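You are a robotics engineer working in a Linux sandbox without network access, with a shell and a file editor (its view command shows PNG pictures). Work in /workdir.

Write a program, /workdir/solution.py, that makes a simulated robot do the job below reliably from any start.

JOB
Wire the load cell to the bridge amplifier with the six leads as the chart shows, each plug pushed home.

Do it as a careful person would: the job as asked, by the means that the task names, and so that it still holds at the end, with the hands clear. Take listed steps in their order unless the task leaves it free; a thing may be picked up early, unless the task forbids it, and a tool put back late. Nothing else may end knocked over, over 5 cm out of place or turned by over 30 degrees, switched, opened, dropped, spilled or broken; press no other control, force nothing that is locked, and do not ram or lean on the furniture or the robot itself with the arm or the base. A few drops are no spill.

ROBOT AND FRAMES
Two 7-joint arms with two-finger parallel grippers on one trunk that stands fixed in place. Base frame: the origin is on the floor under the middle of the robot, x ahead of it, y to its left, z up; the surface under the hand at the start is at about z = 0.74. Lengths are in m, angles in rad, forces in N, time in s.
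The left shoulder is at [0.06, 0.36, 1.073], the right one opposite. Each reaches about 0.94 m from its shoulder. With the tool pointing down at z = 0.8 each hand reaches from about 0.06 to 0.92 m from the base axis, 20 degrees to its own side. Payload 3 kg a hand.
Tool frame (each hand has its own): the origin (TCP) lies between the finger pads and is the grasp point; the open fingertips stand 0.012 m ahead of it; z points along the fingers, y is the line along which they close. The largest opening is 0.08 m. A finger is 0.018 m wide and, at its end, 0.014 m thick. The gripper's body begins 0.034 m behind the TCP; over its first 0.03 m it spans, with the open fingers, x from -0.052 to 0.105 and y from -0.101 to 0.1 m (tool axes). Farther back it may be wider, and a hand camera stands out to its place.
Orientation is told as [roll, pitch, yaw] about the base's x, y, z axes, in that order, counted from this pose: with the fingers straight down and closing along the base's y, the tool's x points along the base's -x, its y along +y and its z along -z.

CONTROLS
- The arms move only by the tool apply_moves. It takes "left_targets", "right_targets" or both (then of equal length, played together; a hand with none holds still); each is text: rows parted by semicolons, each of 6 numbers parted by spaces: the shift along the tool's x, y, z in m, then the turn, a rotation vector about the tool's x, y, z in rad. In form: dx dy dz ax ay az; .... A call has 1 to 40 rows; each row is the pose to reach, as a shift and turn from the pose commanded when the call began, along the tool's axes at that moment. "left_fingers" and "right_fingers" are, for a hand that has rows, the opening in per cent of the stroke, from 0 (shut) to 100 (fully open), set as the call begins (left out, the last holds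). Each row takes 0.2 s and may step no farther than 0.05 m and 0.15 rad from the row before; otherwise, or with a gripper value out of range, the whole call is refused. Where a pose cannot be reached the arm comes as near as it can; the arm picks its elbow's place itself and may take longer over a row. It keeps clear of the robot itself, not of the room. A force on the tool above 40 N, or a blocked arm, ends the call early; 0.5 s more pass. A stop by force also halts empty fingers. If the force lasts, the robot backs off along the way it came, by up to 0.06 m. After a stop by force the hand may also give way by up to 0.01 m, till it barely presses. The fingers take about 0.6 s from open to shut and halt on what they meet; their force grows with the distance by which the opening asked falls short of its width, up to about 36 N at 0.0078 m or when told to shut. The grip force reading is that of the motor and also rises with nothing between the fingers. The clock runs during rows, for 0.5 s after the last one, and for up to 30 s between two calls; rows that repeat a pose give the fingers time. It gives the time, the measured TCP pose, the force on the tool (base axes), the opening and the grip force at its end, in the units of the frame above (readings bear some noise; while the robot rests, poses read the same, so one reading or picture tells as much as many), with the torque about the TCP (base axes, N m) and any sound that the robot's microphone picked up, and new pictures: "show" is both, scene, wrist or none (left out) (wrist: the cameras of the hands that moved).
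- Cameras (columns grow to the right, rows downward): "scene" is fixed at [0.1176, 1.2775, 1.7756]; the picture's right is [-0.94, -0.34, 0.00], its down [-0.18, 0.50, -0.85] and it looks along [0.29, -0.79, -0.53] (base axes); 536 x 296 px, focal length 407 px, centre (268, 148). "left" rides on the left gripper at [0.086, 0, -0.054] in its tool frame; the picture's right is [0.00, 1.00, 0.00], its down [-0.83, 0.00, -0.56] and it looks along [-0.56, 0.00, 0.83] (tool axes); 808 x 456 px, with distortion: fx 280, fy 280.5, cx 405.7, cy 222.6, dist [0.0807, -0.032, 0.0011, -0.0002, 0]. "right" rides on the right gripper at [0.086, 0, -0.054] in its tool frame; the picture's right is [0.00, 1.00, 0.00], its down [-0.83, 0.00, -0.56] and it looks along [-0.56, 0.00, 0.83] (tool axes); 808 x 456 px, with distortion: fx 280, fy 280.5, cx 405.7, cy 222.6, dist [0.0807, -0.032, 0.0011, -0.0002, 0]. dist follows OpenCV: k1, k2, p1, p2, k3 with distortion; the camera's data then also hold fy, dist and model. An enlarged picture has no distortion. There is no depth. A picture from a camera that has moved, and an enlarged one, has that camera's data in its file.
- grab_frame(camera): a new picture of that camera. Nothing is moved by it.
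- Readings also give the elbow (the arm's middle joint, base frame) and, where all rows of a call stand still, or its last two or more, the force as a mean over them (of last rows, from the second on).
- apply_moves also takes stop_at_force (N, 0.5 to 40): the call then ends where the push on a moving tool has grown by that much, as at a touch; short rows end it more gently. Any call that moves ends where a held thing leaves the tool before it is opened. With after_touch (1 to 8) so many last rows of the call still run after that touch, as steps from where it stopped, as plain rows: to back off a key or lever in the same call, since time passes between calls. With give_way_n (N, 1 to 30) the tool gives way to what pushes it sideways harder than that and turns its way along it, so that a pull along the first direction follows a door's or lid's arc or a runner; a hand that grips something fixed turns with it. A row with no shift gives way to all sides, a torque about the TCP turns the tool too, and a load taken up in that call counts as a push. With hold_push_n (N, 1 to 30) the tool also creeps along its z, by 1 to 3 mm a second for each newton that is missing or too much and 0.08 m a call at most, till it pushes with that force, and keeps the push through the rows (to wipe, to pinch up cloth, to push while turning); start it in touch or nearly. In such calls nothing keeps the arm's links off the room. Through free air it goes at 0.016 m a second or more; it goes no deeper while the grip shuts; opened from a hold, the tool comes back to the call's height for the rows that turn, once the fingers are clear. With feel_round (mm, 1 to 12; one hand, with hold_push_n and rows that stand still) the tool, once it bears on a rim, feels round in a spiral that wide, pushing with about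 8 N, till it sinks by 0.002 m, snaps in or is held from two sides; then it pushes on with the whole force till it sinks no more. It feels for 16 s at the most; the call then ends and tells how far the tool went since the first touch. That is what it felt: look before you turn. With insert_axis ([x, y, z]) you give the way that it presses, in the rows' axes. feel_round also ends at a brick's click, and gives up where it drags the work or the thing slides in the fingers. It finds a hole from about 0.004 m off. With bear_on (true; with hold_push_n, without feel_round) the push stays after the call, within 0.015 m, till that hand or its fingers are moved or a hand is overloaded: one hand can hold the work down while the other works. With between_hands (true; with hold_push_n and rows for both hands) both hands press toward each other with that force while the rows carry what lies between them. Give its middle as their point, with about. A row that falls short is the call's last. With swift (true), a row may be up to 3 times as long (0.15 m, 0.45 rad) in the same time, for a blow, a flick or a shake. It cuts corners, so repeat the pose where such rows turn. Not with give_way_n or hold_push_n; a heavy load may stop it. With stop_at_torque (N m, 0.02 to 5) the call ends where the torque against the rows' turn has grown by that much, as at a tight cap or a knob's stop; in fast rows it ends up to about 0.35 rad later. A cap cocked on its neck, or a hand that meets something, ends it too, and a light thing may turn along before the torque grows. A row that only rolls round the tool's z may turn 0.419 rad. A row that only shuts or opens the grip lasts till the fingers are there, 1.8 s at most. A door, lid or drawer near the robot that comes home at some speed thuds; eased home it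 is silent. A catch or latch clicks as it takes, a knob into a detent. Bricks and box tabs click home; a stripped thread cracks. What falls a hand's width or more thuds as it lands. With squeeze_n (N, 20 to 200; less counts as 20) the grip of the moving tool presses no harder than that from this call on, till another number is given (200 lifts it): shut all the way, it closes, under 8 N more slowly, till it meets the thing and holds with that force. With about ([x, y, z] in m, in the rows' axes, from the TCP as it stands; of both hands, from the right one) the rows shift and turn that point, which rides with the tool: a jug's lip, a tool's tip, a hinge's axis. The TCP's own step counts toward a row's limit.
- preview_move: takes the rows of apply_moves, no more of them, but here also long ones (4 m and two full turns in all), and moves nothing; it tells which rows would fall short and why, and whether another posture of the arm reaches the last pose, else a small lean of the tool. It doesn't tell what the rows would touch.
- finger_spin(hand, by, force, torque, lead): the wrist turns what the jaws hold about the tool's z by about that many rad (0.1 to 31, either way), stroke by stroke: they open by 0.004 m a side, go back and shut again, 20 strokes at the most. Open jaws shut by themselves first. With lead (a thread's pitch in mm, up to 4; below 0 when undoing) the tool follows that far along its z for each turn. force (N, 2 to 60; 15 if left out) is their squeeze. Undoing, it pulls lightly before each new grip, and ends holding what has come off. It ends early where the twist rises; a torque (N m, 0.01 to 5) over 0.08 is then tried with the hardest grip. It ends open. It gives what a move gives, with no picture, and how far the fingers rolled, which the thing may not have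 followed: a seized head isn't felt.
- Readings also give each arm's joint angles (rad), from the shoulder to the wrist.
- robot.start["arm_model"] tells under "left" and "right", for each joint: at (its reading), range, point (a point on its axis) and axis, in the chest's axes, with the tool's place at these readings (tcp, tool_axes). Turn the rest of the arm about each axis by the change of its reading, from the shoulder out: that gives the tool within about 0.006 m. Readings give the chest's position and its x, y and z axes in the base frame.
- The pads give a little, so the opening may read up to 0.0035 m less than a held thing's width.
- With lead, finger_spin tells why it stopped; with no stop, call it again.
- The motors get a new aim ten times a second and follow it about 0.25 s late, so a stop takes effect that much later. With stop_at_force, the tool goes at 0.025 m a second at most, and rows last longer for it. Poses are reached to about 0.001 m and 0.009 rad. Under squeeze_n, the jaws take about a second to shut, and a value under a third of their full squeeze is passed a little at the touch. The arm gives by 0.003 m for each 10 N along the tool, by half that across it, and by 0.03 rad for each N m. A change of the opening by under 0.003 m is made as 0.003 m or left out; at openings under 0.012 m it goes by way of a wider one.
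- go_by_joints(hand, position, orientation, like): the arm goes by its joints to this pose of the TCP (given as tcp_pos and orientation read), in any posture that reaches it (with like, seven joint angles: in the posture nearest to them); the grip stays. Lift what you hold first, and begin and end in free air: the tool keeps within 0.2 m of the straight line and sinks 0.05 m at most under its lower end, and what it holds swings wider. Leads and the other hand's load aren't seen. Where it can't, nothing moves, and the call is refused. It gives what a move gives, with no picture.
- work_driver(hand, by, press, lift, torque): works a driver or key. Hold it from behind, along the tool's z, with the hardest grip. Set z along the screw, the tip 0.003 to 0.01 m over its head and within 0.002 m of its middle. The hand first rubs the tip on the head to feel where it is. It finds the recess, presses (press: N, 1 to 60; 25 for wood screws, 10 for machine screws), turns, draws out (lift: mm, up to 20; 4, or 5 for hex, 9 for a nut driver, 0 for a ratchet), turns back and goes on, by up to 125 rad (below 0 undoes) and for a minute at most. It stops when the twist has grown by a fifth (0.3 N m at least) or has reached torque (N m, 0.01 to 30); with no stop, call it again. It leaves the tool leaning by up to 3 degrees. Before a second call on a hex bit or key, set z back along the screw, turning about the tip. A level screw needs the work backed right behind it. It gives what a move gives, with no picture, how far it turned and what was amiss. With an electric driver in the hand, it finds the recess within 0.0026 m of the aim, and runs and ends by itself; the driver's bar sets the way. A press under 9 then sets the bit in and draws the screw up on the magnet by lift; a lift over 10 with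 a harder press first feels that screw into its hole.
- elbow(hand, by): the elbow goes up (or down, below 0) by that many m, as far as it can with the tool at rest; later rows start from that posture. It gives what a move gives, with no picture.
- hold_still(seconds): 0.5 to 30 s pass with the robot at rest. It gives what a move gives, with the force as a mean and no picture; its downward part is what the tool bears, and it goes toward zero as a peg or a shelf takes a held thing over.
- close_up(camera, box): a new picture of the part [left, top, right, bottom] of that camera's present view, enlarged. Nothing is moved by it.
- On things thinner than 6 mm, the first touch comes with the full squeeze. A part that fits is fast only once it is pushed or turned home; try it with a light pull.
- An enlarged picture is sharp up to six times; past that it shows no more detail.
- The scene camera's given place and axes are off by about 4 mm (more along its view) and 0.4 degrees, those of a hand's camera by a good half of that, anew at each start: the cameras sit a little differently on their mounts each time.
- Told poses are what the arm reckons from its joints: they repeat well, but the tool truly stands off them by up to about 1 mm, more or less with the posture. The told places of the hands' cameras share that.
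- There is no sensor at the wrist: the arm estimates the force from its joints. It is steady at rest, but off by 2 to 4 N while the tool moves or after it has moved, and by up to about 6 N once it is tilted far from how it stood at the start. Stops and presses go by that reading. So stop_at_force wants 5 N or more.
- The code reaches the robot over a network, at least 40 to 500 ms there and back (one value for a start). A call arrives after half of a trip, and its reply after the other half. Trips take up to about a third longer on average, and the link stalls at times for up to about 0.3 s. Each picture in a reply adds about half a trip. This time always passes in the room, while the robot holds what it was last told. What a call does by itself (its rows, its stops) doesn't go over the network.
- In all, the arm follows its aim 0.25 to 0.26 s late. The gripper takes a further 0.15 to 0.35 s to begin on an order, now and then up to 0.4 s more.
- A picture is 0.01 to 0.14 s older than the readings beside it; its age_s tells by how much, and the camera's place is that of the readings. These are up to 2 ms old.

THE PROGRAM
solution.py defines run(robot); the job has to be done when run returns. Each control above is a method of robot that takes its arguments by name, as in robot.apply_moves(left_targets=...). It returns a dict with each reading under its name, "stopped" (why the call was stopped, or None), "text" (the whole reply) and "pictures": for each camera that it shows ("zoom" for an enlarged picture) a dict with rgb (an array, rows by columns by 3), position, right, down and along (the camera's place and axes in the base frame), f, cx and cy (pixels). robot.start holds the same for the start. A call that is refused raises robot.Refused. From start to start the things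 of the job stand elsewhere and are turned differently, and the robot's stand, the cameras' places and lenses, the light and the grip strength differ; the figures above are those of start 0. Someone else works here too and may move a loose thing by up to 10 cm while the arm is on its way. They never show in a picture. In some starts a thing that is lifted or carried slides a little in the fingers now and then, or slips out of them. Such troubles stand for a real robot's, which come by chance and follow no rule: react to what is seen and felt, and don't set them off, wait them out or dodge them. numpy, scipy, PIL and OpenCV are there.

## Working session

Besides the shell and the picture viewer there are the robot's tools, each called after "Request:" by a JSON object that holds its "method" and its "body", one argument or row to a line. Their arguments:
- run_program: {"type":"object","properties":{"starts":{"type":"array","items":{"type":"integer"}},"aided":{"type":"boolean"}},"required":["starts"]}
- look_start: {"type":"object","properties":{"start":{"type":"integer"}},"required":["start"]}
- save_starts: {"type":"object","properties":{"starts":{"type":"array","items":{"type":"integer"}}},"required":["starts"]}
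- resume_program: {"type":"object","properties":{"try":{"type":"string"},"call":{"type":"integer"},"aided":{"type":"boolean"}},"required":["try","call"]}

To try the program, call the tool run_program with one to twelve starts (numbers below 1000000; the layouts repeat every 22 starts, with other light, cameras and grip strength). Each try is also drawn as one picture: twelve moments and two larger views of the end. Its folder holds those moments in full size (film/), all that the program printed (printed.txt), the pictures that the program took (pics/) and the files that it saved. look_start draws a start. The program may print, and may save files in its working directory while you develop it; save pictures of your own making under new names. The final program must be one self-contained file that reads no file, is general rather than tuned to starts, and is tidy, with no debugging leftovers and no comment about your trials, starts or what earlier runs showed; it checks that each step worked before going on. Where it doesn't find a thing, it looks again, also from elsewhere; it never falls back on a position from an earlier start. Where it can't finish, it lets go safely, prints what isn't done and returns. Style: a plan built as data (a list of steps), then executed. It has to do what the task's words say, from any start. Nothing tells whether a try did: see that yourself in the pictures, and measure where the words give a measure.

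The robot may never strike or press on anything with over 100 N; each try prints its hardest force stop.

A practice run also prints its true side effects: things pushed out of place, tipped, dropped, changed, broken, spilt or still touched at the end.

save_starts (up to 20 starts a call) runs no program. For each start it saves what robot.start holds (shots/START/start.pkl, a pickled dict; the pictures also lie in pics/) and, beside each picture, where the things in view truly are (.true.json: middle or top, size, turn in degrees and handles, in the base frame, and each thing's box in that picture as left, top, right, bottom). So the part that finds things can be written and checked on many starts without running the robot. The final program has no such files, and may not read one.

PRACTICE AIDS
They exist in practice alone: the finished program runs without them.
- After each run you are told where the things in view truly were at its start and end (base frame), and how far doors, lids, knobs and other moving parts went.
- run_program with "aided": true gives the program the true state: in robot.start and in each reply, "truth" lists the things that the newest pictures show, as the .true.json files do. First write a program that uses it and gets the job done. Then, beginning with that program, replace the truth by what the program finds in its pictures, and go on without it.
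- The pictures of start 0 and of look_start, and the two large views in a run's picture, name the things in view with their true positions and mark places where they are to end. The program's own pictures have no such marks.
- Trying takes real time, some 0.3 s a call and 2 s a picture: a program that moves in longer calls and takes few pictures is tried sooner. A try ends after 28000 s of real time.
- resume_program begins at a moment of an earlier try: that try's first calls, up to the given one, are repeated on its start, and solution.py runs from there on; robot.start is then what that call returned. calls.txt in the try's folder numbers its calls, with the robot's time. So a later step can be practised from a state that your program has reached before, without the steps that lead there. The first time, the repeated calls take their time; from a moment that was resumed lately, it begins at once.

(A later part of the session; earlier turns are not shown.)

```bash
cd /workdir && cat src/70_job.py
```

```text
# ---------------------------------------------------------------- the job

# Places (x, y to the hand's own side, z) and tilts from which the hands' cameras survey the bench.
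LOOKOUTS = [((0.53, 0.22, 1.15), rad(-20)), ((0.45, 0.28, 1.12), rad(-25)), ((0.64, 0.34, 1.08), rad(-10))]
PARKED = {hand: pose([0.40, 0.44 * SIDE[hand], 1.08]) for hand in HANDS}
BOX_SIDE = {"cell": 1, "amplifier": -1}


class Job:
    def __init__(self, robot):
        self.hands = Hands(robot)
        self.boxes = {}
        self.bench = None
        self.pinned = {}
        self.seated = set()
        self.pops = 0

    def socket(self, colour, name):
        """Index of the socket that the chart gives a lead on this instrument."""
        cell, _, amplifier = CHART[COLOURS.index(colour)]
        return LABELS[name].index(cell if name == "cell" else amplifier)

    def open_ends(self, colour):
        return [name for name in LABELS if (colour, name) not in self.seated]

    # ---- moving

    def route(self, hand, target):
        """Waypoints that bring a hand to a pose over everything on the bench."""
        start = self.hands.pose(hand)
        return [shifted(end, max(TRAVEL - end[2], 0) * UP) for end in (start, target)] + [target]

    def anchor(self, colour, name):
        """Where the cord leaves a plug that is in its socket."""
        return self.boxes[name].sockets()[self.socket(colour, name)] - 0.05 * self.boxes[name].inward

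    def go(self, hand, *waypoints, **options):
        if not self.hands.move(hand, *waypoints, **options):
            raise Setback("a move was stopped: " + self.hands.reply["stopped"])

    def reached(self, hand, target):
        miss = self.hands.pose(hand) - target
        return np.linalg.norm(miss[:3]) < 0.01 and abs(miss[3:]).max() < 0.06

    def travel(self, targets, **options):
        if not self.hands.move_both({hand: self.route(hand, target) for hand, target in targets.items()}, **options):
            raise Setback("a move was stopped: " + self.hands.reply["stopped"])
        for hand, target in targets.items():
            if not self.reached(hand, target):
                raise Setback(f"the {hand} arm fell short")

    def stand(self, place, tilt):
        targets = {hand: camera_pose(np.multiply(place, [1, SIDE[hand], 1]), 0, tilt) for hand in HANDS}
        self.travel(targets, opening=STROKE)
        if any(self.hands.twisted(hand) for hand in HANDS):
            self.park()
            self.travel(targets, opening=STROKE)

    def park(self):
        """Put down what the hands still hold, and take them well clear of the work."""
        hands = self.hands
        for hand in sorted(HANDS, key=hands.holds):
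            if hands.holds(hand):
                here = hands.pose(hand)
                if here[2] > BENCH + 0.045:
                    hands.move(hand, *self.route(hand, pose([min(here[0], 0.6), here[1], TRAVEL], *here[3:])), speed=0.1)
                self.put_down(hand)
            if not self.reached(hand, PARKED[hand]):
                any(hands.move(hand, *self.route(hand, PARKED[hand]), speed=speed) for speed in (0.2, 0.05))
            if hands.twisted(hand) or not self.reached(hand, PARKED[hand]):
                log("untwist", hand, hands.pose(hand))
                hands.untwist(hand, PARKED[hand][:3])

    # ---- looking

    def picture(self, hand, around=None):
        picture = self.hands.picture(hand, around)
        for box in self.boxes.values():
            for low, high in box.blocks():
                picture.hide(box.world(corners(low - 0.001, high + 0.001)))
        for colour, name in self.seated:
            hull = corners([-BODY - SLEEVE, -0.008, -0.008], [0, 0.008, 0.008])
            picture.hide(self.boxes[name].world(hull + [0, SOCKET_OFFSETS[self.socket(colour, name)], SOCKET_HEIGHT]))
        return picture

    def locate(self, picture, name):
        """Find an instrument in a picture: where it was last seen, or else anywhere."""
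        known = self.boxes.get(name)
        box = known and fit_box(known, [picture])
        if not box or np.linalg.norm(box.middle - known.middle) > 0.004:
            rough = find_box(picture, name) or known and fit_box(known, [picture], reach=0.016)
            box = rough and fit_box(rough, [picture]) or box
        if box:
            if known and np.linalg.norm(box.middle - known.middle) > 0.002: log("box", name, box.middle - known.middle, np.degrees(box.yaw - known.yaw))
            self.boxes[name] = box
        return box

    def find_instruments(self):
        """Look at both panels; gives the picture of each."""
        found = set()
        for place in ((0.52, 0.17, 0.93), (0.48, 0.22, 0.95), (0.56, 0.15, 0.92)):
            self.stand(place, TILT)
            pictures = [self.hands.picture(hand) for hand in HANDS]
            found |= {name for name, picture in zip(LABELS, pictures) if self.locate(picture, name)}
            if len(found) == len(LABELS):
                return dict(zip(LABELS, pictures))
        raise Setback("the instruments were not found")

    def plans(self, lookout):
        self.stand(*lookout)
        return [Plan(self.picture(hand), (0.62, 0.0), (0.36, 0.72), 0.0015) for hand in HANDS]

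    def map_bench(self):
        """See where the bench is bare, and which leads run under an instrument."""
        survey = Survey([plan for lookout in LOOKOUTS[::-1] for plan in self.plans(lookout)])
        self.bench = survey.seen
        planner = Planner(self.hands, self.boxes, survey, self.bench)
        pairs = {colour: survey.plugs(colour)[:2] for colour in COLOURS}
        self.pinned = {colour: (plugs, box) for colour, plugs in pairs.items() if len(plugs) == 2 and (box := planner.pinning(plugs))}
        return planner

    def find_lead(self, colour):
        """Survey the bench, from more and more places, till the lead's loose plugs are seen."""
        plans, wanted = [], len(self.open_ends(colour))
        for lookout in LOOKOUTS:
            plans += self.plans(lookout)
            survey = Survey(plans)
            plugs = [plug for plug in survey.plugs(colour) if plug.score > 0.33][:wanted]
            if len(plugs) == wanted and plugs[-1].score > 0.47:
                break
        if not plugs:
            raise Setback(f"no loose {colour} plug is in sight")
        return Planner(self.hands, self.boxes, survey, self.bench), plugs

    # ---- taking hold and letting go

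    def aim(self, grip):
        """The grip's pose, corrected by a close look from over it."""
        middle = grip.pose[:3] * [1, 1, 0] + BENCH * UP
        plan = Plan(self.picture(grip.hand, middle + corners([-0.06, -0.06, 0], [0.06, 0.06, 0])), middle, 0.06, 0.0005)
        if grip.tail:
            points, _ = Survey([plan]).cord(grip.plug.colour)
            aside = heading(grip.pose[3] + np.pi / 2)
            near = points[(abs((points - middle) @ heading(grip.pose[3])) < 0.007) & (abs((points - middle) @ aside) < 0.012)]
            if len(near):
                return shifted(grip.pose, np.median((near - middle) @ aside) * aside)
        else:
            for plug in plan.plugs(grip.plug.colour):
                if np.linalg.norm(plug.centre - grip.plug.centre) < 0.012 and abs(wrap(plug.yaw - grip.plug.yaw)) < rad(20):
                    return self.hands.unwound(grip.hand, plug_pose(plug, grip.backward, grip.pose[4], grip.skew))
        raise Setback(f"the {grip.plug.colour} lead is not where it was seen")

    def take(self, grip):
        hands, hand = self.hands, grip.hand
        self.travel({**PARKED, hand: shifted(grip.pose, 0.125 * UP + 0.015 * heading(grip.pose[3]))}, opening=grip.opening)
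        target = self.aim(grip)
        hands.move(hand, shifted(target, 0.09 * UP), shifted(target, 0.012 * UP), speed=0.1)
        hands.move(hand, target, speed=0.015, stop_at_force=6)
        hands.move(hand, opening=0)
        least, most = (0.001, 0.0055) if grip.tail else (0.009, 0.0125)
        if not least < hands.opening(hand) < most:
            hands.move(hand, opening=grip.opening)
            raise Setback(f"the fingers did not close on the {grip.plug.colour} lead alone")

    def let_go(self, hand):
        self.hands.move(hand, opening=0.02)
        self.hands.move(hand, shifted(self.hands.pose(hand), 0.04 * UP), speed=0.08)

    def put_down(self, hand):
        here = self.hands.pose(hand)
        self.hands.move(hand, shifted(here, (lowest(here[4]) + 0.002 - here[2]) * UP), speed=0.012, stop_at_force=6)
        self.let_go(hand)

    def lay_down(self, planner, grip):
        """Bring the plug of the held lead to a bare place and let go."""
        hand, colour = grip.hand, grip.plug.colour
        ends = self.open_ends(colour)
        anchor = next((self.anchor(colour, name) for name in LABELS if name not in ends), None)
        over, down = planner.laying_down(grip, BOX_SIDE[ends[0]], anchor)
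        start, height = self.hands.pose(hand), max(over[2], TRAVEL)
        self.go(hand, *(shifted(end, (height - end[2]) * UP) for end in (start, over)), speed=0.12)
        self.go(hand, over, shifted(down, 0.012 * UP), speed=0.1)
        self.put_down(hand)

    def lay_out(self, planner, grip, name, curl):
        """Hoist a lead by the plug that is meant for this instrument, and lay its other plug ready."""
        over, lowered = planner.laying_out(grip, curl, self.anchor(grip.plug.colour, name))
        start = self.hands.pose(grip.hand)
        care = {"stop_at_force": 8} if grip.plug.colour in self.pinned else {}
        self.go(grip.hand, shifted(start, 0.14 * UP), shifted((2 * start + over) / 3, 0.2 * UP), over, speed=0.15, **care)
        self.go(grip.hand, lowered, speed=0.1)

    # ---- leads that an instrument stands on

    def draw_out(self, planner, plugs, box):
        """Lean the instrument with the right hand while the left one draws the lead out from under it."""
        hands, colour = self.hands, plugs[0].colour
        near, far = sorted(plugs, key=lambda plug: box.local(plug.centre)[0])
        grips = [grip for plug in plugs for grip in planner.any_grips(plug) if grip.hand == "left"]
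        if not grips:
            raise Setback(f"no hand can get at the {colour} lead")
        grip = min(grips, key=lambda grip: grip.cost - 2 * grip.backward + 0.5 * (grip.plug is far))
        start, end = planner.drawing_out(grip, near if grip.plug is far else far, box)
        bend = box.local((near.at(-0.19) + far.at(-0.19)) / 2)
        ways = [tipping_poses(box, way) for way in ((1, -1) if bend[0] < 0.06 else (-1, 1)) if (box.name, way) in TIPPING_HOLDS]
        log("draw out", plugs, grip, end, bend, [min(hands.slack("right", target) for target in way) for way in ways])
        self.take(grip)
        self.go("left", start, speed=0.05)
        for clear, *leaning in ways:
            if min(hands.slack("right", target) for target in (clear, *leaning)) < 0.003:
                continue
            self.travel({"right": shifted(clear, 0.05 * UP)}, opening=0)
            drawn = (hands.move("right", clear, speed=0.02, stop_at_force=8)
                     and hands.move("right", *leaning, speed=0.01, stop_at_force=30)
                     and hands.move("left", end, stop_at_force=10))
            log("drawn", drawn, hands.pose("left") - end, hands.force("left"), hands.force("right"))
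            hands.move("right", leaning[0], clear, speed=0.01)
            self.travel({"right": PARKED["right"]})
            if drawn:
                break
        self.put_down("left")

    def free(self, colour):
        for _ in range(3):
            planner = colour in self.pinned and self.map_bench()
            if colour not in self.pinned:
                return
            self.draw_out(planner, *self.pinned[colour])
            self.find_instruments()
        raise Setback(f"the {colour} lead still runs under an instrument")

    # ---- plugging in

    def push(self, hand, home, inward, limit):
        """Push the held plug into its socket step by step; tells whether it snapped home. If not, draw it out again."""
        hands = self.hands
        self.go(hand, shifted(home, 0.02 * UP - (PIN + 0.008) * inward), shifted(home, -(PIN + 0.006) * inward), speed=0.05)
        snaps, rest = hands.heard.count("snap"), hands.force(hand)
        hands.move(hand, shifted(home, (0.003 - PIN) * inward), speed=0.012)
        trace = []
        for _ in range(24):
            miss = (home - hands.pose(hand))[:3]
            gap, push = miss @ inward, (rest - hands.force(hand)) @ inward
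            trace.append(f"{gap*1000:.1f}:{push:.0f}")
            if hands.heard.count("snap") > snaps or gap < -0.006 or push > (10 if gap > PIN - 0.005 else limit):
                break
            hands.move(hand, shifted(hands.pose(hand), (0.002 if push < 7 else 0.0013) * inward + 0.5 * miss[2] * UP))
        log("  push", *trace, "SNAP" if hands.heard.count("snap") > snaps else "NO", hands.force(hand) - rest, miss[2])
        if hands.heard.count("snap") > snaps:
            return True
        hands.move(hand, shifted(hands.pose(hand), -0.012 * inward), speed=0.008)
        hands.move(hand, shifted(home, -(PIN + 0.012) * inward), speed=0.02)
        return False

    def hover(self, colour, name):
        box = self.boxes[name]
        return shifted(socket_pose(box, self.socket(colour, name)), 0.04 * UP - (PIN + 0.025) * box.inward)

    def look_at(self, hand, name):
        if not self.locate(self.hands.picture(hand), name):
            raise Setback(f"the {name} is not where it was seen")
        return self.boxes[name]

    def approach(self, hand, colour, name):
        """Carry a plug to over its socket, and see that the instrument still stands there."""
        for _ in range(3):
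            hover = self.hover(colour, name)
            self.travel({hand: shifted(hover, (TRAVEL - hover[2]) * UP)}, speed=0.15)
            self.look_at(hand, name)
            if np.linalg.norm((self.hover(colour, name) - hover)[:3]) < 0.01:
                return
        raise Setback(f"the {name} does not stay in one place")

    def insert(self, hand, colour, name):
        """A plug that is a little too high or low wedges in its socket, so each new try is made at another height."""
        hands, index = self.hands, self.socket(colour, name)
        self.approach(hand, colour, name)
        for lift, limit in ((0.0006, 14), (0.0018, 16), (-0.0006, 19), (0.001, 27)):
            self.go(hand, self.hover(colour, name), speed=0.1)
            box, here = self.look_at(hand, name), hands.pose(hand)
            fingers = here[:3] + corners([0, -0.02, -0.015], [0, 0.02, 0.03]) @ attitude(*here[3:]).T
            lie, score = held_plug(hands.picture(hand, fingers), here)
            home = socket_pose(box, index, lie)
            log("lie", np.r_[lie[:3] * 1000, np.degrees(lie[3])].round(1), score)
            if abs(home[4] - TILT + lie[3]) > rad(3.5):
                raise Setback(f"the {colour} plug lies askew in the fingers")
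            if self.push(hand, shifted(home, lift * UP), box.inward, limit):
                self.seated.add((colour, name))
                return self.let_go(hand)
        raise Setback(f"the {colour} plug did not go home")

    def connect(self, colour):
        """Plug in both ends of a lead."""
        for _ in range(6):
            ends = self.open_ends(colour)
            if not ends:
                return
            planner, plugs = self.find_lead(colour)
            options = []
            for plug, other in zip(plugs, plugs[::-1]):
                curl = planner.curl(plug, other) if other is not plug else 0
                for grip in planner.plug_grips(plug):
                    for name in ends:
                        strain = planner.strain(grip.hand, socket_pose(self.boxes[name], self.socket(colour, name)))
                        if grip.cost < 2 and strain < 1:
                            options.append((grip.cost + strain + 1.5 * (curl == BOX_SIDE[name]), grip, name, curl or -BOX_SIDE[name]))
            log(colour, plugs)
            if options:
                _, grip, name, curl = min(options, key=lambda option: option[0])
                log("direct", name, grip, "twisted" * (curl == BOX_SIDE[name]))
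                self.take(grip)
                try:
                    if len(ends) == 2:
                        self.lay_out(planner, grip, name, curl)
                    self.insert(grip.hand, colour, name)
                except Setback:
                    self.lay_down(planner, grip)
                    raise
            else:
                ways = [grip for plug in plugs for grip in planner.any_grips(plug)]
                if not ways:
                    raise Setback(f"no hand can get at the {colour} lead")
                grip = min(ways, key=lambda way: way.cost)
                log("relocate", grip)
                self.take(grip)
                self.lay_down(planner, grip)
        raise Setback(f"the {colour} lead did not come to lie handy")

    # ---- checking

    def press_home(self, colour, name):
        """Take hold of a plug that stands in its socket, and push it."""
        hands, box = self.hands, self.boxes[name]
        home = socket_pose(box, self.socket(colour, name))
        hand = max(HANDS, key=lambda hand: hands.slack(hand, home))
        self.travel({**PARKED, hand: shifted(home, 0.04 * UP - 0.02 * box.inward)}, opening=0.02)
        self.go(hand, shifted(home, 0.02 * UP - 0.004 * box.inward), shifted(home, -0.004 * box.inward), speed=0.02, stop_at_force=8)
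        hands.move(hand, opening=0)
        hands.move(hand, shifted(home, 0.005 * box.inward), speed=0.003, stop_at_force=11)
        self.let_go(hand)

    def inspect(self):
        """Strike off the plugs that have left their sockets. If more were heard to come loose, press all home again."""
        pictures = self.find_instruments()
        gone = {(colour, name) for colour, name in self.seated if vacant(pictures[name], self.boxes[name], self.socket(colour, name))}
        self.seated -= gone
        loose, self.pops = self.hands.heard.count("pop") - self.pops - len(gone), self.hands.heard.count("pop")
        snaps = self.hands.heard.count("snap")
        log("inspect", gone, loose)
        for colour, name in sorted(self.seated):
            if self.hands.heard.count("snap") < snaps + loose:
                self.press_home(colour, name)

    def attempt(self, step, *arguments):
        """Carry out a step of the plan; after a setback, clear the hands, look round and begin the step anew."""
        for again in (False, True, True, True):
            try:
                if again:
                    self.park()
                    self.find_instruments()
                return step(*arguments)
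            except (Setback, self.hands.robot.Refused) as trouble:
                print(trouble)


def run(robot):
    job = Job(robot)
    wiring = [(job.connect, colour) for colour in ("green", "white", "blue", "black", "red", "yellow")]
    plan = [(job.find_instruments,), (job.map_bench,), *((job.free, colour) for colour in COLOURS),
            *wiring, (job.inspect,), *wiring, (job.inspect,), (job.park,)]
    for step in plan:
        job.attempt(*step)
    missing = [f"{colour} lead to the {name}" for colour in COLOURS for name in job.open_ends(colour)]
    print("Not done: " + ", ".join(missing) if missing else "All twelve plugs are home.")
```

```bash
cd /workdir && cat src/60_grips.py src/65_held.py
```

```text
# ---------------------------------------------------------------- where the hand can take hold

TILT = rad(18)              # leans the gripper's body away from the panels
GRIP_BEHIND = 0.009         # from the middle of a plug's body back to the tool's origin
GRIP_HEIGHT = 0.0094        # from a gripped plug's axis up to the tool's origin
TRAVEL = BENCH + 0.14       # height at which a hand clears the instruments
HOIST = BENCH + 0.52        # height at which a lead that is held by one plug hangs free
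OVERHANG = 0.05             # how far a cord stands out from the fingers before it hangs down
LEAST_TILT = {"cell": rad(10), "amplifier": rad(10)}

# Where the tool touches an instrument to lean it (in the instrument's frame), and its yaw and tilt there.
TIPPING_HOLDS = {("cell", 1): ((0.021, 0.012, 0.107), rad(10), rad(45)),
                 ("cell", -1): ((0.075, 0.010, 0.112), rad(15), rad(28)),
                 ("amplifier", 1): ((-0.015, -0.015, 0.097), 0.0, rad(45))}


def cloud(low, high):
    axes = [np.linspace(a, b, int((b - a) / 0.012) + 2) for a, b in zip(low, high)]
    return np.stack(np.meshgrid(*axes), -1).reshape(-1, 3)


# Fingers, slide rail, body, connector and camera of a hand, in its tool frame.
HAND = np.concatenate([cloud([-0.01, -0.04, -0.034], [0.01, 0.04, 0.0]), cloud([-0.02, -0.1, -0.05], [0.02, 0.1, -0.034]),
                       cloud([-0.03, -0.103, -0.12], [0.03, 0.103, -0.06]), cloud([-0.052, -0.03, -0.12], [-0.03, 0.03, -0.043]),
                       cloud([0.075, -0.016, -0.08], [0.105, 0.016, -0.046])])


@dataclass
class Grip:
    """A way to take hold of a lead. The plug that is meant lies `tail` along the cord, ahead unless `backward`."""
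    hand: str
    pose: np.ndarray
    opening: float
    plug: Plug
    cost: float
    tail: float = 0.0
    backward: bool = False
    skew: float = 0.0


def lowest(tilt):
    """Height of the tool's origin with the fingertips just off the bench."""
    return BENCH + 0.012 * np.cos(tilt) + 0.009 * abs(np.sin(tilt)) + 0.0012


def plug_pose(plug, backward=False, tilt=TILT, skew=0.0):
    place = plug.centre if backward else plug.at(-GRIP_BEHIND)
    return pose([*place[:2], lowest(tilt)], plug.yaw + np.pi * backward + skew, tilt)


def socket_pose(box, index, lie=np.zeros(4)):
    """The tool's pose with its plug home in a socket. `lie` is the plug's shift and pitch against a good grip."""
    tilt = np.clip(TILT - lie[3], LEAST_TILT[box.name], rad(36))
    axes = attitude(box.yaw, tilt) @ attitude(0, TILT).T
    middle = box.sockets()[index] - BODY / 2 * box.inward - 0.008 * (tilt - TILT + lie[3]) * UP
    return pose(middle - axes @ (lie[:3] + [GRIP_BEHIND, 0, -GRIP_HEIGHT]), box.yaw, tilt)


def tipping_poses(box, way):
    """Poses in which shut fingers come to an instrument, and lean it backward (1) or forward (-1) on two feet."""
    touch, yaw, tilt = TIPPING_HOLDS[box.name, way]
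    pivot = np.array([BOX_DEPTH / 2 + way * 0.041, 0, 0])
    ahead = np.array([way, 0, 0])
    places = [touch - 0.007 * ahead, touch + 0.003 * ahead,
              pivot + Rotation.from_euler("y", way * rad(12)).apply(touch - pivot) + 0.004 * ahead]
    return [pose(box.world(place), box.yaw + yaw, tilt) for place in places]


def finger_ground(target, inner, opening):
    """The patches of bench on which the fingers come down and close."""
    ahead, aside = np.meshgrid(np.linspace(-0.010, 0.011, 12), np.linspace(inner, opening / 2 + 0.016, 10))
    aside = np.array([aside, -aside])
    return target[:3] + ahead[..., None] * heading(target[3]) + aside[..., None] * heading(target[3] + np.pi / 2)


class Planner:
    """Chooses grips and free spots from a survey."""

    def __init__(self, hands, boxes, survey, bench):
        self.hands, self.boxes, self.survey, self.bench = hands, boxes, survey, bench
        self.clutter = survey.clutter()
        self.off_boxes = np.min([box.distance(survey.grid) for box in boxes.values()], 0)
        behind = survey.grid[..., 0] > min(box.middle[0] for box in boxes.values()) + 0.05
        self.off_others = ndimage.distance_transform_edt(bench | ~behind | (self.off_boxes < 0.04)) * survey.step

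    def room(self, target):
        """The least gap between a hand at this pose and the things that stand on the bench."""
        points = target[:3] + HAND @ attitude(*target[3:]).T
        inside = points.clip(self.survey.grid[0, 0], self.survey.grid[-2, -2])
        return min(self.survey.sample(self.off_others, inside).min() - 0.008, *(box.distance(points).min() for box in self.boxes.values()))

    def strain(self, hand, target):
        """From 0 for an easy pose of the arm to 1 and more for one that it cannot be trusted to reach."""
        twist = abs(wrap(target[3] - self.hands.bearing(hand, target) + SIDE[hand] * rad(45)))
        slack = self.hands.slack(hand, target)
        return max((0.09 - slack) / 0.08, (slack - 0.38) / 0.06, (twist - rad(115)) / rad(40), 0)

    def litter(self, layer, target, inner, opening):
        return (self.survey.sample(layer, finger_ground(target, inner, opening)) > 0.35).mean()

    def grips(self, target, opening, plug, cost, **kind):
        if self.room(target) < 0.005:
            return []
        return [Grip(hand, self.hands.unwound(hand, target), opening, plug, cost + self.strain(hand, target), **kind)
                for hand in HANDS if self.strain(hand, target) < 1]

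    def plug_grips(self, plug, backward=False):
        grips = []
        for tilt in (0.0, TILT) if backward else (TILT,):
            for skew, opening in ((0, 0.02), (rad(20), 0.026), (rad(-20), 0.026)):
                target = plug_pose(plug, backward, tilt, skew)
                cost = 30 * self.litter(self.clutter, target, opening / 2, opening) + backward + 2 * abs(skew)
                grips += self.grips(target, opening, plug, cost, backward=backward, skew=skew)
        return grips

    def cord_grips(self, plug):
        points, yaws = self.survey.cord(plug.colour)
        tails = along_cord(plug.centre, points)
        others, grips = self.survey.clutter(but=plug.colour), []
        for point, yaw, tail in zip(points, yaws, tails):
            if not 0.04 < tail < 0.33:
                continue
            nearer = points[np.where(np.linalg.norm(points - point, axis=1) < 0.022, tails, np.inf).argmin()]
            yaw += np.pi * ((nearer - point) @ heading(yaw) < 0)
            for skew, opening in ((0, 0.016), (rad(35), 0.028), (rad(-35), 0.028)):
                for backward in (False, True):
                    target = pose([*point[:2], lowest(rad(10))], yaw + skew + np.pi * backward, rad(10))
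                    litter = self.litter(others, target, 0, opening) + self.litter(self.clutter, target, opening / 2, opening)
                    grips += self.grips(target, opening, plug, 1.5 + 30 * litter + 5 * tail + abs(skew) / 2,
                                        tail=tail, backward=backward)
        return grips

    def any_grips(self, plug):
        return self.plug_grips(plug) + self.plug_grips(plug, backward=True) + self.cord_grips(plug)

    def curl(self, plug, other):
        """To which side of a plug (1 is left) the bend in its cord brings the lead's other plug."""
        points, _ = self.survey.cord(plug.colour)
        halfway = points[abs(along_cord(plug.centre, points) - 0.235) < 0.015]
        bend = halfway.mean(0) if len(halfway) else plug.at(-0.22)
        return 1 if np.cross(plug.centre - bend, other.centre - bend)[2] > 0 else -1

    def pinning(self, plugs):
        """The instrument under which the cord between these two plugs vanishes, or None."""
        points, _ = self.survey.cord(plugs[0].colour)
        traced = np.isfinite([along_cord(plug.centre, points) for plug in plugs])
        gaps = {name: box.distance(points[traced.any(0)]).min(initial=1) for name, box in self.boxes.items()}
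        name = min(gaps, key=gaps.get)
        return self.boxes[name] if gaps[name] < 0.03 and not traced.all(0).any() else None

    def drawing_out(self, grip, other, box):
        """The pose to which a pinned lead is drawn along the bench, so that it lies stretched from its other plug."""
        start = shifted(grip.pose, 0.02 * UP)
        best = unit(heading(other.yaw) - box.inward)
        ends = [other.centre + 0.42 * heading(yaw) for yaw in np.arange(0, 2 * np.pi, rad(3))]
        ends = [end for end in ends if end[0] > 0.36 and abs(end[1]) < 0.5]
        space = self.survey.sample(self.space(other.colour), np.array(ends)).clip(0, 0.05)
        for index in np.argsort(-space - 0.2 * (ends - other.centre) @ best):
            end = pose([*ends[index][:2], start[2]], *start[3:])
            if self.passable(grip.hand, np.linspace(start, end, 9)[2:]):
                return start, end
        raise Setback(f"there is no room to draw out the {other.colour} lead")

    def space(self, colour):
        """How far each place of the bench is from anything but this lead."""
        return ndimage.distance_transform_edt(self.bench & (cv2.blur(self.survey.clutter(but=colour), (3, 3)) < 0.25)) * self.survey.step

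    def landings(self, colour, side, near, anchor=None):
        """Bare places where a plug of this lead may be laid, the best first.

        The plug points ahead or to the `side` to which its cord curls. The cord is to reach `anchor` without crossing it.
        """
        space = self.space(colour)
        spots = self.survey.grid[::8, ::8].reshape(-1, 3)
        base = (-0.02 * np.linalg.norm(spots - near, axis=1) - (0.14 - self.survey.sample(self.off_boxes, spots)).clip(0)
                - (0.42 - spots[:, 0]).clip(0) - (spots[:, 0] - 0.68).clip(0) - 0.15 * (abs(spots[:, 1]) - 0.2).clip(0))
        found = []
        for yaw in side * rad([75, 40, 0]):
            score = base + np.min([self.survey.sample(space, spots + d * heading(yaw)) for d in (-0.015, 0.015)], 0).clip(0, 0.06)
            if anchor is not None:
                run = (anchor - spots + 0.1 * heading(yaw)) * [1, 1, 0]
                length = np.linalg.norm(run, axis=1)
                beside = 0.1 * side * np.cross(run, heading(yaw))[:, 2] / length
                score -= (length - 0.27).clip(0) + 0.5 * (0.06 - beside).clip(0)
            found += [Plug(colour, spots[i], yaw, score[i]) for i in np.argsort(-score)[:150]]
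        return sorted(found, key=lambda plug: -plug.score)

    def passable(self, hand, poses):
        return all(self.strain(hand, target) < 1 and (target[2] > TRAVEL or self.room(target) > 0.01) for target in poses)

    def laying_out(self, grip, side, anchor):
        """Poses that let the free plug of a lead, held by its other plug, touch down and tip over on a bare place."""
        for plug in self.landings(grip.plug.colour, side, grip.plug.centre, anchor):
            over = pose([*(plug.at(0.04) + OVERHANG * heading(0))[:2], HOIST], 0, TILT)
            poses = [over, shifted(over, -0.13 * heading(plug.yaw) - 0.15 * UP)]
            if self.passable(grip.hand, poses):
                log("landing", plug)
                return poses
        raise Setback(f"there is no room to lay out the {grip.plug.colour} lead")

    def laying_down(self, grip, side, anchor):
        """Poses that lay the plug that a grip is meant for on a bare place, and end on the bench."""
        overhang = min(grip.tail, OVERHANG)
        for plug in self.landings(grip.plug.colour, side, grip.plug.centre, anchor):
            for outward in plug.yaw + (rad([90, -90]) if grip.tail > 0.14 else np.zeros(1)):
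                place = plug.at(0.03 * (grip.tail > 0.08)) - overhang * heading(outward)
                over = self.hands.unwound(grip.hand, pose([*place[:2], BENCH + grip.tail + 0.04],
                                                          outward + np.pi * grip.backward, grip.pose[4]))
                down = shifted(over, (overhang - grip.tail) * heading(plug.yaw) + (lowest(over[4]) + 0.002 - over[2]) * UP)
                if self.passable(grip.hand, [over, down]):
                    log("landing", plug)
                    return over, down
        raise Setback(f"there is no room to lay down the {grip.plug.colour} lead")


# ---------------------------------------------------------------- a plug between the fingers

# Arcs of a plug that its hand's camera sees: place along the plug, radius, and angles from the top to either side.
RIMS = [(BODY / 2 - 0.001, PLUG_RADIUS, np.linspace(0.1, 1.0, 14)), (0.001 - BODY / 2, PLUG_RADIUS, np.linspace(1.7, 2.65, 14)),
        (-BODY / 2, 0.004, np.linspace(0.2, 1.7, 7)), (-BODY / 2 - 0.009, 0.0026, np.linspace(0.2, 1.7, 7))]


def held_plug(picture, tool):
    """How a plug lies in the fingers, against a good grip: its shift ahead, leftward and up, and its pitch."""
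    axes = attitude(*tool[3:]) @ attitude(0, TILT).T
    middle = tool[:3] + axes @ [GRIP_BEHIND, 0, -GRIP_HEIGHT]
    colour = np.log(cv2.GaussianBlur(picture.rgb, (0, 0), 1.5) + 12)
    along, radius, angle = np.array([(x, r, side * a) for x, r, angles in RIMS for a in angles for side in (1, -1)]).T
    outward = np.stack([0 * angle, np.sin(angle), np.cos(angle)], -1)

    def scores(lies):
        pitch = lies[:, 3:]
        axis = lies[:, None, :3] + np.stack([along * np.cos(pitch), 0 * along * pitch, along * np.sin(pitch)], -1)
        axis[..., 0] -= radius * outward[:, 2] * np.sin(pitch)
        inner, outer = (picture.sample(middle + (axis + (radius + d)[:, None] * outward) @ axes.T, colour) for d in (-0.0002, 0.0002))
        return np.tanh(np.linalg.norm(inner - outer, axis=-1) / 0.25).mean(1) - ((lies / [0.02, 0.005, 0.02, 0.9]) ** 2).sum(1)

    lies = np.stack(np.meshgrid([-0.003, 0.001], [-0.0003, 0, 0.0003], np.arange(-0.004, 0.007, 0.0002),
                                rad(np.arange(-15, 15.1, 0.6))), -1).reshape(-1, 4)
    nudges = np.stack(np.meshgrid(*[[-1, -0.5, 0, 0.5, 1]] * 4), -1).reshape(-1, 4) * [0.002, 0.0002, 0.0005, 0.015]
    for scale in (1, 1, 0.5, 0.25, 0):
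        score = scores(lies)
        lies = lies[score.argmax()] + scale * nudges
    return lies[0], score.max()
```

```bash
cd /workdir && cat t_brace.py devres.py devtail.py mk.sh dev.py && cat runs/036_start6/log.txt && ls runs/036_start6 && tail -30 runs/036_start6/calls.txt | cut -c1-200
```

```text
def setup(job,hand,colour,name,index):
    h=job.hands;job.socket=lambda c,n:index
    job.approach(hand,colour,name)
    job.go(hand,job.hover(colour,name),speed=0.1)
    box,here=job.look_at(hand,name),h.pose(hand)
    fingers = here[:3] + corners([0, -0.02, -0.015], [0, 0.02, 0.03]) @ attitude(*here[3:]).T
    lie,score=held_plug(h.picture(hand,fingers),here)
    print('lie',np.r_[lie[:3] * 1000, np.degrees(lie[3])].round(1),round(score,2),'yaw',np.degrees(box.yaw).round(1))
    return box,lie
def brace(job,hand,colour,name,index,pitch0=-1.5,downs=6,levers=10,dpush=0.0003,ddown=0.0003,lift=0.0):
    h=job.hands;box,lie=setup(job,hand,colour,name,index);inward=box.inward
    home=shifted(socket_pose(box,index,lie),lift*UP);S=box.sockets()[index];E=S+0.067*UP
    low=shifted(home,-0.029*rad(pitch0)*UP);low[4]+=rad(pitch0)
    A=np.array([inward,box.leftward,UP])
    job.go(hand, shifted(home, 0.02 * UP - (PIN + 0.010) * inward), shifted(home, 0.0005*UP-(PIN + 0.006) * inward), speed=0.05)
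    snaps,rest,tq=h.heard.count('snap'),h.force(hand),np.array(h.reply[hand+'_wrist_torque'])
    def st(tag):
        p=h.pose(hand);e=(E-p[:3])@attitude(*p[3:])*1000;dt=p[4]-home[4]
        print(tag,(A@(p-home)[:3]*1000+[10*dt,0,29*dt]).round(1),f"p{np.degrees(dt):.1f} E {e[0]:.1f} {e[2]:.1f}",(A@(h.force(hand)-rest)).round(0),f"{box.leftward@(h.reply[hand+'_wrist_torque']-tq):.2f}",'SNAP'*(h.heard.count('snap')>snaps))
        return h.heard.count('snap')>snaps
    def step(dx,dz,dt=0):
        p=h.pose(hand);arm=p[:3]-E
        q=shifted(p,dx*inward+dz*UP+np.cross(-box.leftward*dt,arm));q[4]+=dt;h.move(hand,q)
    h.move(hand, shifted(home, 0.0005*UP-0.009 * inward), speed=0.01);st('in')
    h.move(hand, shifted(low, -0.008 * inward), speed=0.003);st('in')
    h.move(hand, shifted(low, -0.003 * inward), speed=0.006);st('in')
    for k in range(downs):
        step(0,-0.0007);st('down')
    for k in range(levers):
        step(dpush,-ddown,rad(0.8))
        if st('lever'): break
    job.let_go(hand)
    b=job.locate(h.picture(hand),name)
    if b: print('box moved',(b.middle-box.middle).round(4),np.degrees(b.yaw-box.yaw).round(1))
def revive(robot,folder,call):
    """dev: rebuild the Job of an earlier try from its newest picture before that call"""
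    import glob,pickle,json,re
    f=[g for g in sorted(glob.glob(f'/workdir/runs/{folder}/p0*.pk')+glob.glob(f'/workdir/runs/{folder}/p1*.pk')) if int(g.split('/')[-1][1:5])<=call+1][-1]
    d=pickle.load(open(f,'rb'))
    s0=pickle.load(open('/workdir/shots/0/start.pkl','rb'))
    pics={}
    folder=sorted(glob.glob(f"/workdir/runs/*_{folder.split('_')[1]}/pics/000_left.json"))[-1].split('/')[-3]
    for h in HANDS:
        pics[h]=json.load(open(f'/workdir/runs/{folder}/pics/000_{h}.json'));pics[h]['rgb']=cv2.imread(f'/workdir/runs/{folder}/pics/000_{h}.png')[:,:,::-1]
    now=robot.start if 'left_tcp_pos' in robot.start else robot.hold_still(seconds=0.5)
    robot.start={**s0,'pictures':pics}
    _S['n']=call;_S['loud']=1
    job=Job(robot);job.hands.reply=now
    job.boxes={k:Box(**v) for k,v in d['boxes'].items()};job.seated=set(d['seated'])
    return job


import time as _time, pickle as _pickle, builtins as _b
np.set_printoptions(precision=4, suppress=True, linewidth=200, legacy='1.25')
_T0=_time.time(); _S={'n':0,'t':0,'pics':0}; _F=open('log.txt','w'); _J=open('joints.txt','w')
def log(*a):
    _b.print(f"[{_S['n']} {_S['t']:.0f}s]",*[round(float(v),4) if isinstance(v,(float,np.floating)) else v for v in a],file=_F,flush=True)
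def print(*a):
    log('PRINT',*a)
    if _S.get('loud') or str(a[0]).startswith(('Not done','All ')): _b.print(f"[{_S['n']}]",*[str(v).replace(' lead to the ','>') for v in a])
Plug.__repr__=lambda p:f"<{p.colour} {p.centre[0]:.3f},{p.centre[1]:.3f} {np.degrees(p.yaw):.0f}d s{p.score:.2f}>"
Grip.__repr__=lambda g:f"<{g.hand} {g.pose[0]:.3f},{g.pose[1]:.3f} {np.degrees(g.pose[3]):.0f}d/{np.degrees(g.pose[4]):.0f} cost {g.cost:.2f} tail {g.tail:.2f} {'back' if g.backward else ''}>"
class _Proxy:
    def __init__(s,r): s.r=r; s.start=r.start; s.Refused=r.Refused
    def __getattr__(s,k):
        f=getattr(s.r,k)
        def g(**kw):
            o=f(**kw); _S['n']+=1; _S['t']=o.get('time',_S['t']); _S['last']=o
            if 'left_elbow' in o: _b.print(_S['n'],*[f"{h} {o[h+'_tcp_pos']} {o[h+'_orientation']} e{o[h+'_elbow']} q{o[h+'_joint angles']} f{o[h+'_wrist_force']} w{o[h+'_grip_width']}" for h in HANDS],file=_J,flush=True)
            h=[l for l in o['text'].splitlines() if l.startswith('heard')]
            if o.get('stopped') or (h and 'snap' not in h[0]): log('   !',o.get('stopped'),h)
            return o
        return g
_picture=Hands.picture
def _pic(s,hand,around=None):
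    p=_picture(s,hand,around); d=dict(p.__dict__); d['rgb']=cv2.imencode('.png',d['rgb'].astype('u1'))[1]; d['hidden']=cv2.imencode('.png',d['hidden'])[1]
    d.update(hand=hand,pose=s.pose(hand),opening=s.opening(hand),truth=_S['last'].get('truth'),boxes={k:dict(v.__dict__) for k,v in _S['job'].boxes.items()},seated=set(_S['job'].seated))
    import sys; fr=sys._getframe(1)
    while fr.f_code.co_name in ('picture','<listcomp>','<dictcomp>'): fr=fr.f_back
    _pickle.dump(d,open(f"p{_S['n']:04d}_{fr.f_code.co_name}_{hand[0]}{'' if around is None else 'z'}.pk",'wb'))
    return p
Hands.picture=_pic
_init=Job.__init__
def _ji(s,r): _S['job']=s; _init(s,r)
Job.__init__=_ji
_run=run
def run(robot):
    try: _run(_Proxy(robot))
    finally: log('real',_time.time()-_T0,'cpu',_time.process_time())
#!/bin/sh
# dev build: src + optional experiment + logging tail
cd /workdir; cat src/*.py $1 devtail.py > solution.py; python -m py_compile solution.py
import glob,pickle,json,time,sys
exec(compile(''.join(open(f).read() for f in sorted(glob.glob('/workdir/src/*.py'))),'/workdir/build.py','exec'))
open('/workdir/build.py','w').write(''.join(open(f).read() for f in sorted(glob.glob('/workdir/src/*.py'))))
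np.set_printoptions(precision=4,suppress=True,linewidth=200)
def L(f): return pickle.load(open(f,'rb'))
def P(f,cal=False):
    d=L(f)
    if 'error' in d: return Picture(d,d['error'],d['tool'])
    return Picture(d,mount_error(d,0.08),tool_pose(d)[1]) if cal else Picture(d)
def show(ims,cols,name='a'):
    ims=[np.clip(i,0,255).astype('u1') for i in ims]
    while len(ims)%cols: ims.append(ims[0]*0)
    cv2.imwrite(f'/workdir/view/{name}.png',np.vstack([np.hstack(ims[i:i+cols]) for i in range(0,len(ims),cols)])[:,:,::-1])
def Q(f):
    d=L(f);p=Picture.__new__(Picture);p.__dict__.update(d);p.rgb=cv2.imdecode(d['rgb'],1).astype('f4');p.hidden=cv2.imdecode(d['hidden'],0)
    p.boxes={k:Box(**v) for k,v in d['boxes'].items()};p.file=f;return p
def log(*a): print(*a)
Plug.__repr__=lambda p:f"<{p.colour} {p.centre[0]:.3f},{p.centre[1]:.3f} {np.degrees(p.yaw):.0f}d s{p.score:.2f}>"
class FakeRobot:
    def __init__(s,i): s.start=L(f'/workdir/shots/{i}/start.pkl')
def planner_of(run,lo=0,hi=12,start=None):
    fs=[f for f in sorted(glob.glob(f'/workdir/runs/{run}/p*plans_*.pk')) if lo<=int(f.split('/')[-1][1:5])<=hi]
    ps=[Q(f) for f in fs]
    for p in ps:
        for box in p.boxes.values():
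            for low, high in box.blocks(): p.hide(box.world(corners(low - 0.001, high + 0.001)))
    sv=Survey([Plan(p,(0.62,0.0),(0.36,0.72),0.0015) for p in ps])
    i=int(run.split('start')[1].split('_')[0]) if start is None else start
    return Planner(Hands(FakeRobot(i if i<40 else i%22)),ps[-1].boxes,sv,sv.seen),ps
[24 21s] green [<green 0.668,0.071 110d s0.67>, <green 0.712,0.086 109d s0.65>]
[24 21s] direct amplifier <right 0.671,0.063 110d/18 cost 0.30 tail 0.00 > twisted
[29 32s] landing <green 0.584,-0.216 -75d s0.05>
[36 45s] PRINT lie [ 1.8  0.2 -0.  -0.9] 0.72 yaw 0.9
[38 49s] PRINT in [-9.4  0.3 -0.7] p-0.3 E -52.0 -44.0 [-1.  2. -2.] 0.00 
[39 50s] PRINT in [-9.1  0.2 -0.1] p-2.2 E -49.5 -44.4 [-1.  3. -3.] 0.07 
[40 52s] PRINT in [-4.4  0.4  0.7] p-2.4 E -44.5 -45.1 [-7.  2. -1.] -0.16 
[41 53s] PRINT down [-4.2  0.3  0.7] p-2.3 E -44.5 -45.0 [-7.  3. -0.] -0.12 
[42 54s] PRINT down [-4.1  0.3  0.7] p-2.2 E -44.4 -45.1 [-8.  3.  1.] -0.20 
[43 54s] PRINT down [-3.9  0.3  0.7] p-2.1 E -44.3 -45.0 [-7.  3.  1.] -0.14 
[44 55s] PRINT down [-3.7  0.3  0.6] p-1.9 E -44.4 -45.1 [-8.  2.  3.] -0.21 
[45 56s] PRINT down [-3.3  0.3  0.6] p-1.7 E -44.3 -45.2 [-12.   3.   5.] -0.45 
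[46 57s] PRINT down [-3.1  0.3  0.7] p-1.6 E -44.2 -45.1 [-10.   3.   4.] -0.45 
[47 58s] PRINT lever [-2.6  0.3  0.7] p-1.0 E -44.3 -45.1 [-10.   1.   5.] -0.21 
[48 59s] PRINT lever [-2.   0.2  0.8] p-0.5 E -44.3 -45.0 [-13.   1.   6.] -0.40 
[49 59s] PRINT lever [-1.3 -0.   0.9] p0.3 E -44.5 -44.8 [-14.   2.   8.] -0.18 
[50 60s] PRINT lever [-0.4  0.1  0.3] p1.1 E -44.7 -45.4 [-17.   2.   9.] -0.47 
[51 61s] PRINT lever [0.9 0.1 0.4] p2.2 E -44.7 -45.4 [-15.   2.  10.] -0.32 
[52 62s] PRINT lever [ 1.9 -0.1  0.1] p2.9 E -44.6 -45.8 [-19.   0.  11.] -0.92 
[53 63s] PRINT lever [ 2.5 -0.3  0.2] p3.1 E -44.4 -45.9 [-17.   1.  10.] 0.07 
[54 64s] PRINT lever [ 3.1 -0.4  0.1] p3.7 E -44.5 -46.0 [-20.   2.  12.] 0.08 
[55 64s] PRINT lever [ 3.9 -0.4  0.5] p4.6 E -44.6 -45.5 [-20.   0.  11.] 0.02 
[56 65s] PRINT lever [ 4.8 -0.6  0.7] p5.6 E -44.9 -45.3 [-21.   1.  12.] 0.07 
[59 69s] box amplifier [ 0.0021 -0.0011  0.0002] 1.0271
[59 69s] PRINT box moved [ 0.0021 -0.0011  0.0002] 1.0
[59 69s] real 85.8465 cpu 4.1211
calls.txt
film
film.png
joints.txt
log.txt
p0014_plans_l.pk
p0015_plans_r.pk
p0017_plans_l.pk
p0018_plans_r.pk
p0020_plans_l.pk
p0021_plans_r.pk
p0023_plans_l.pk
p0024_plans_r.pk
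p0026_aim_rz.pk
p0033_look_at_r.pk
p0035_look_at_r.pk
p0036_setup_rz.pk
p0059_brace_r.pk
pics
printed.txt
solution.py
30 37.6 s apply_moves
31 40.2 s apply_moves
32 43.2 s apply_moves
33 43.4 s grab_frame
34 44.7 s apply_moves
35 44.8 s grab_frame
36 45.0 s close_up
37 47.1 s apply_moves
38 48.9 s apply_moves
39 50.3 s apply_moves
40 52.0 s apply_moves
41 52.8 s apply_moves
42 53.6 s apply_moves
43 54.4 s apply_moves
44 55.3 s apply_moves
45 56.1 s apply_moves
46 56.9 s apply_moves
47 57.7 s apply_moves
48 58.6 s apply_moves
49 59.4 s apply_moves
50 60.2 s apply_moves
51 61.0 s apply_moves
52 61.8 s apply_moves
53 62.7 s apply_moves
54 63.5 s apply_moves
55 64.3 s apply_moves
56 65.3 s apply_moves
57 67.4 s apply_moves
58 68.6 s apply_moves
59 68.7 s grab_frame
```

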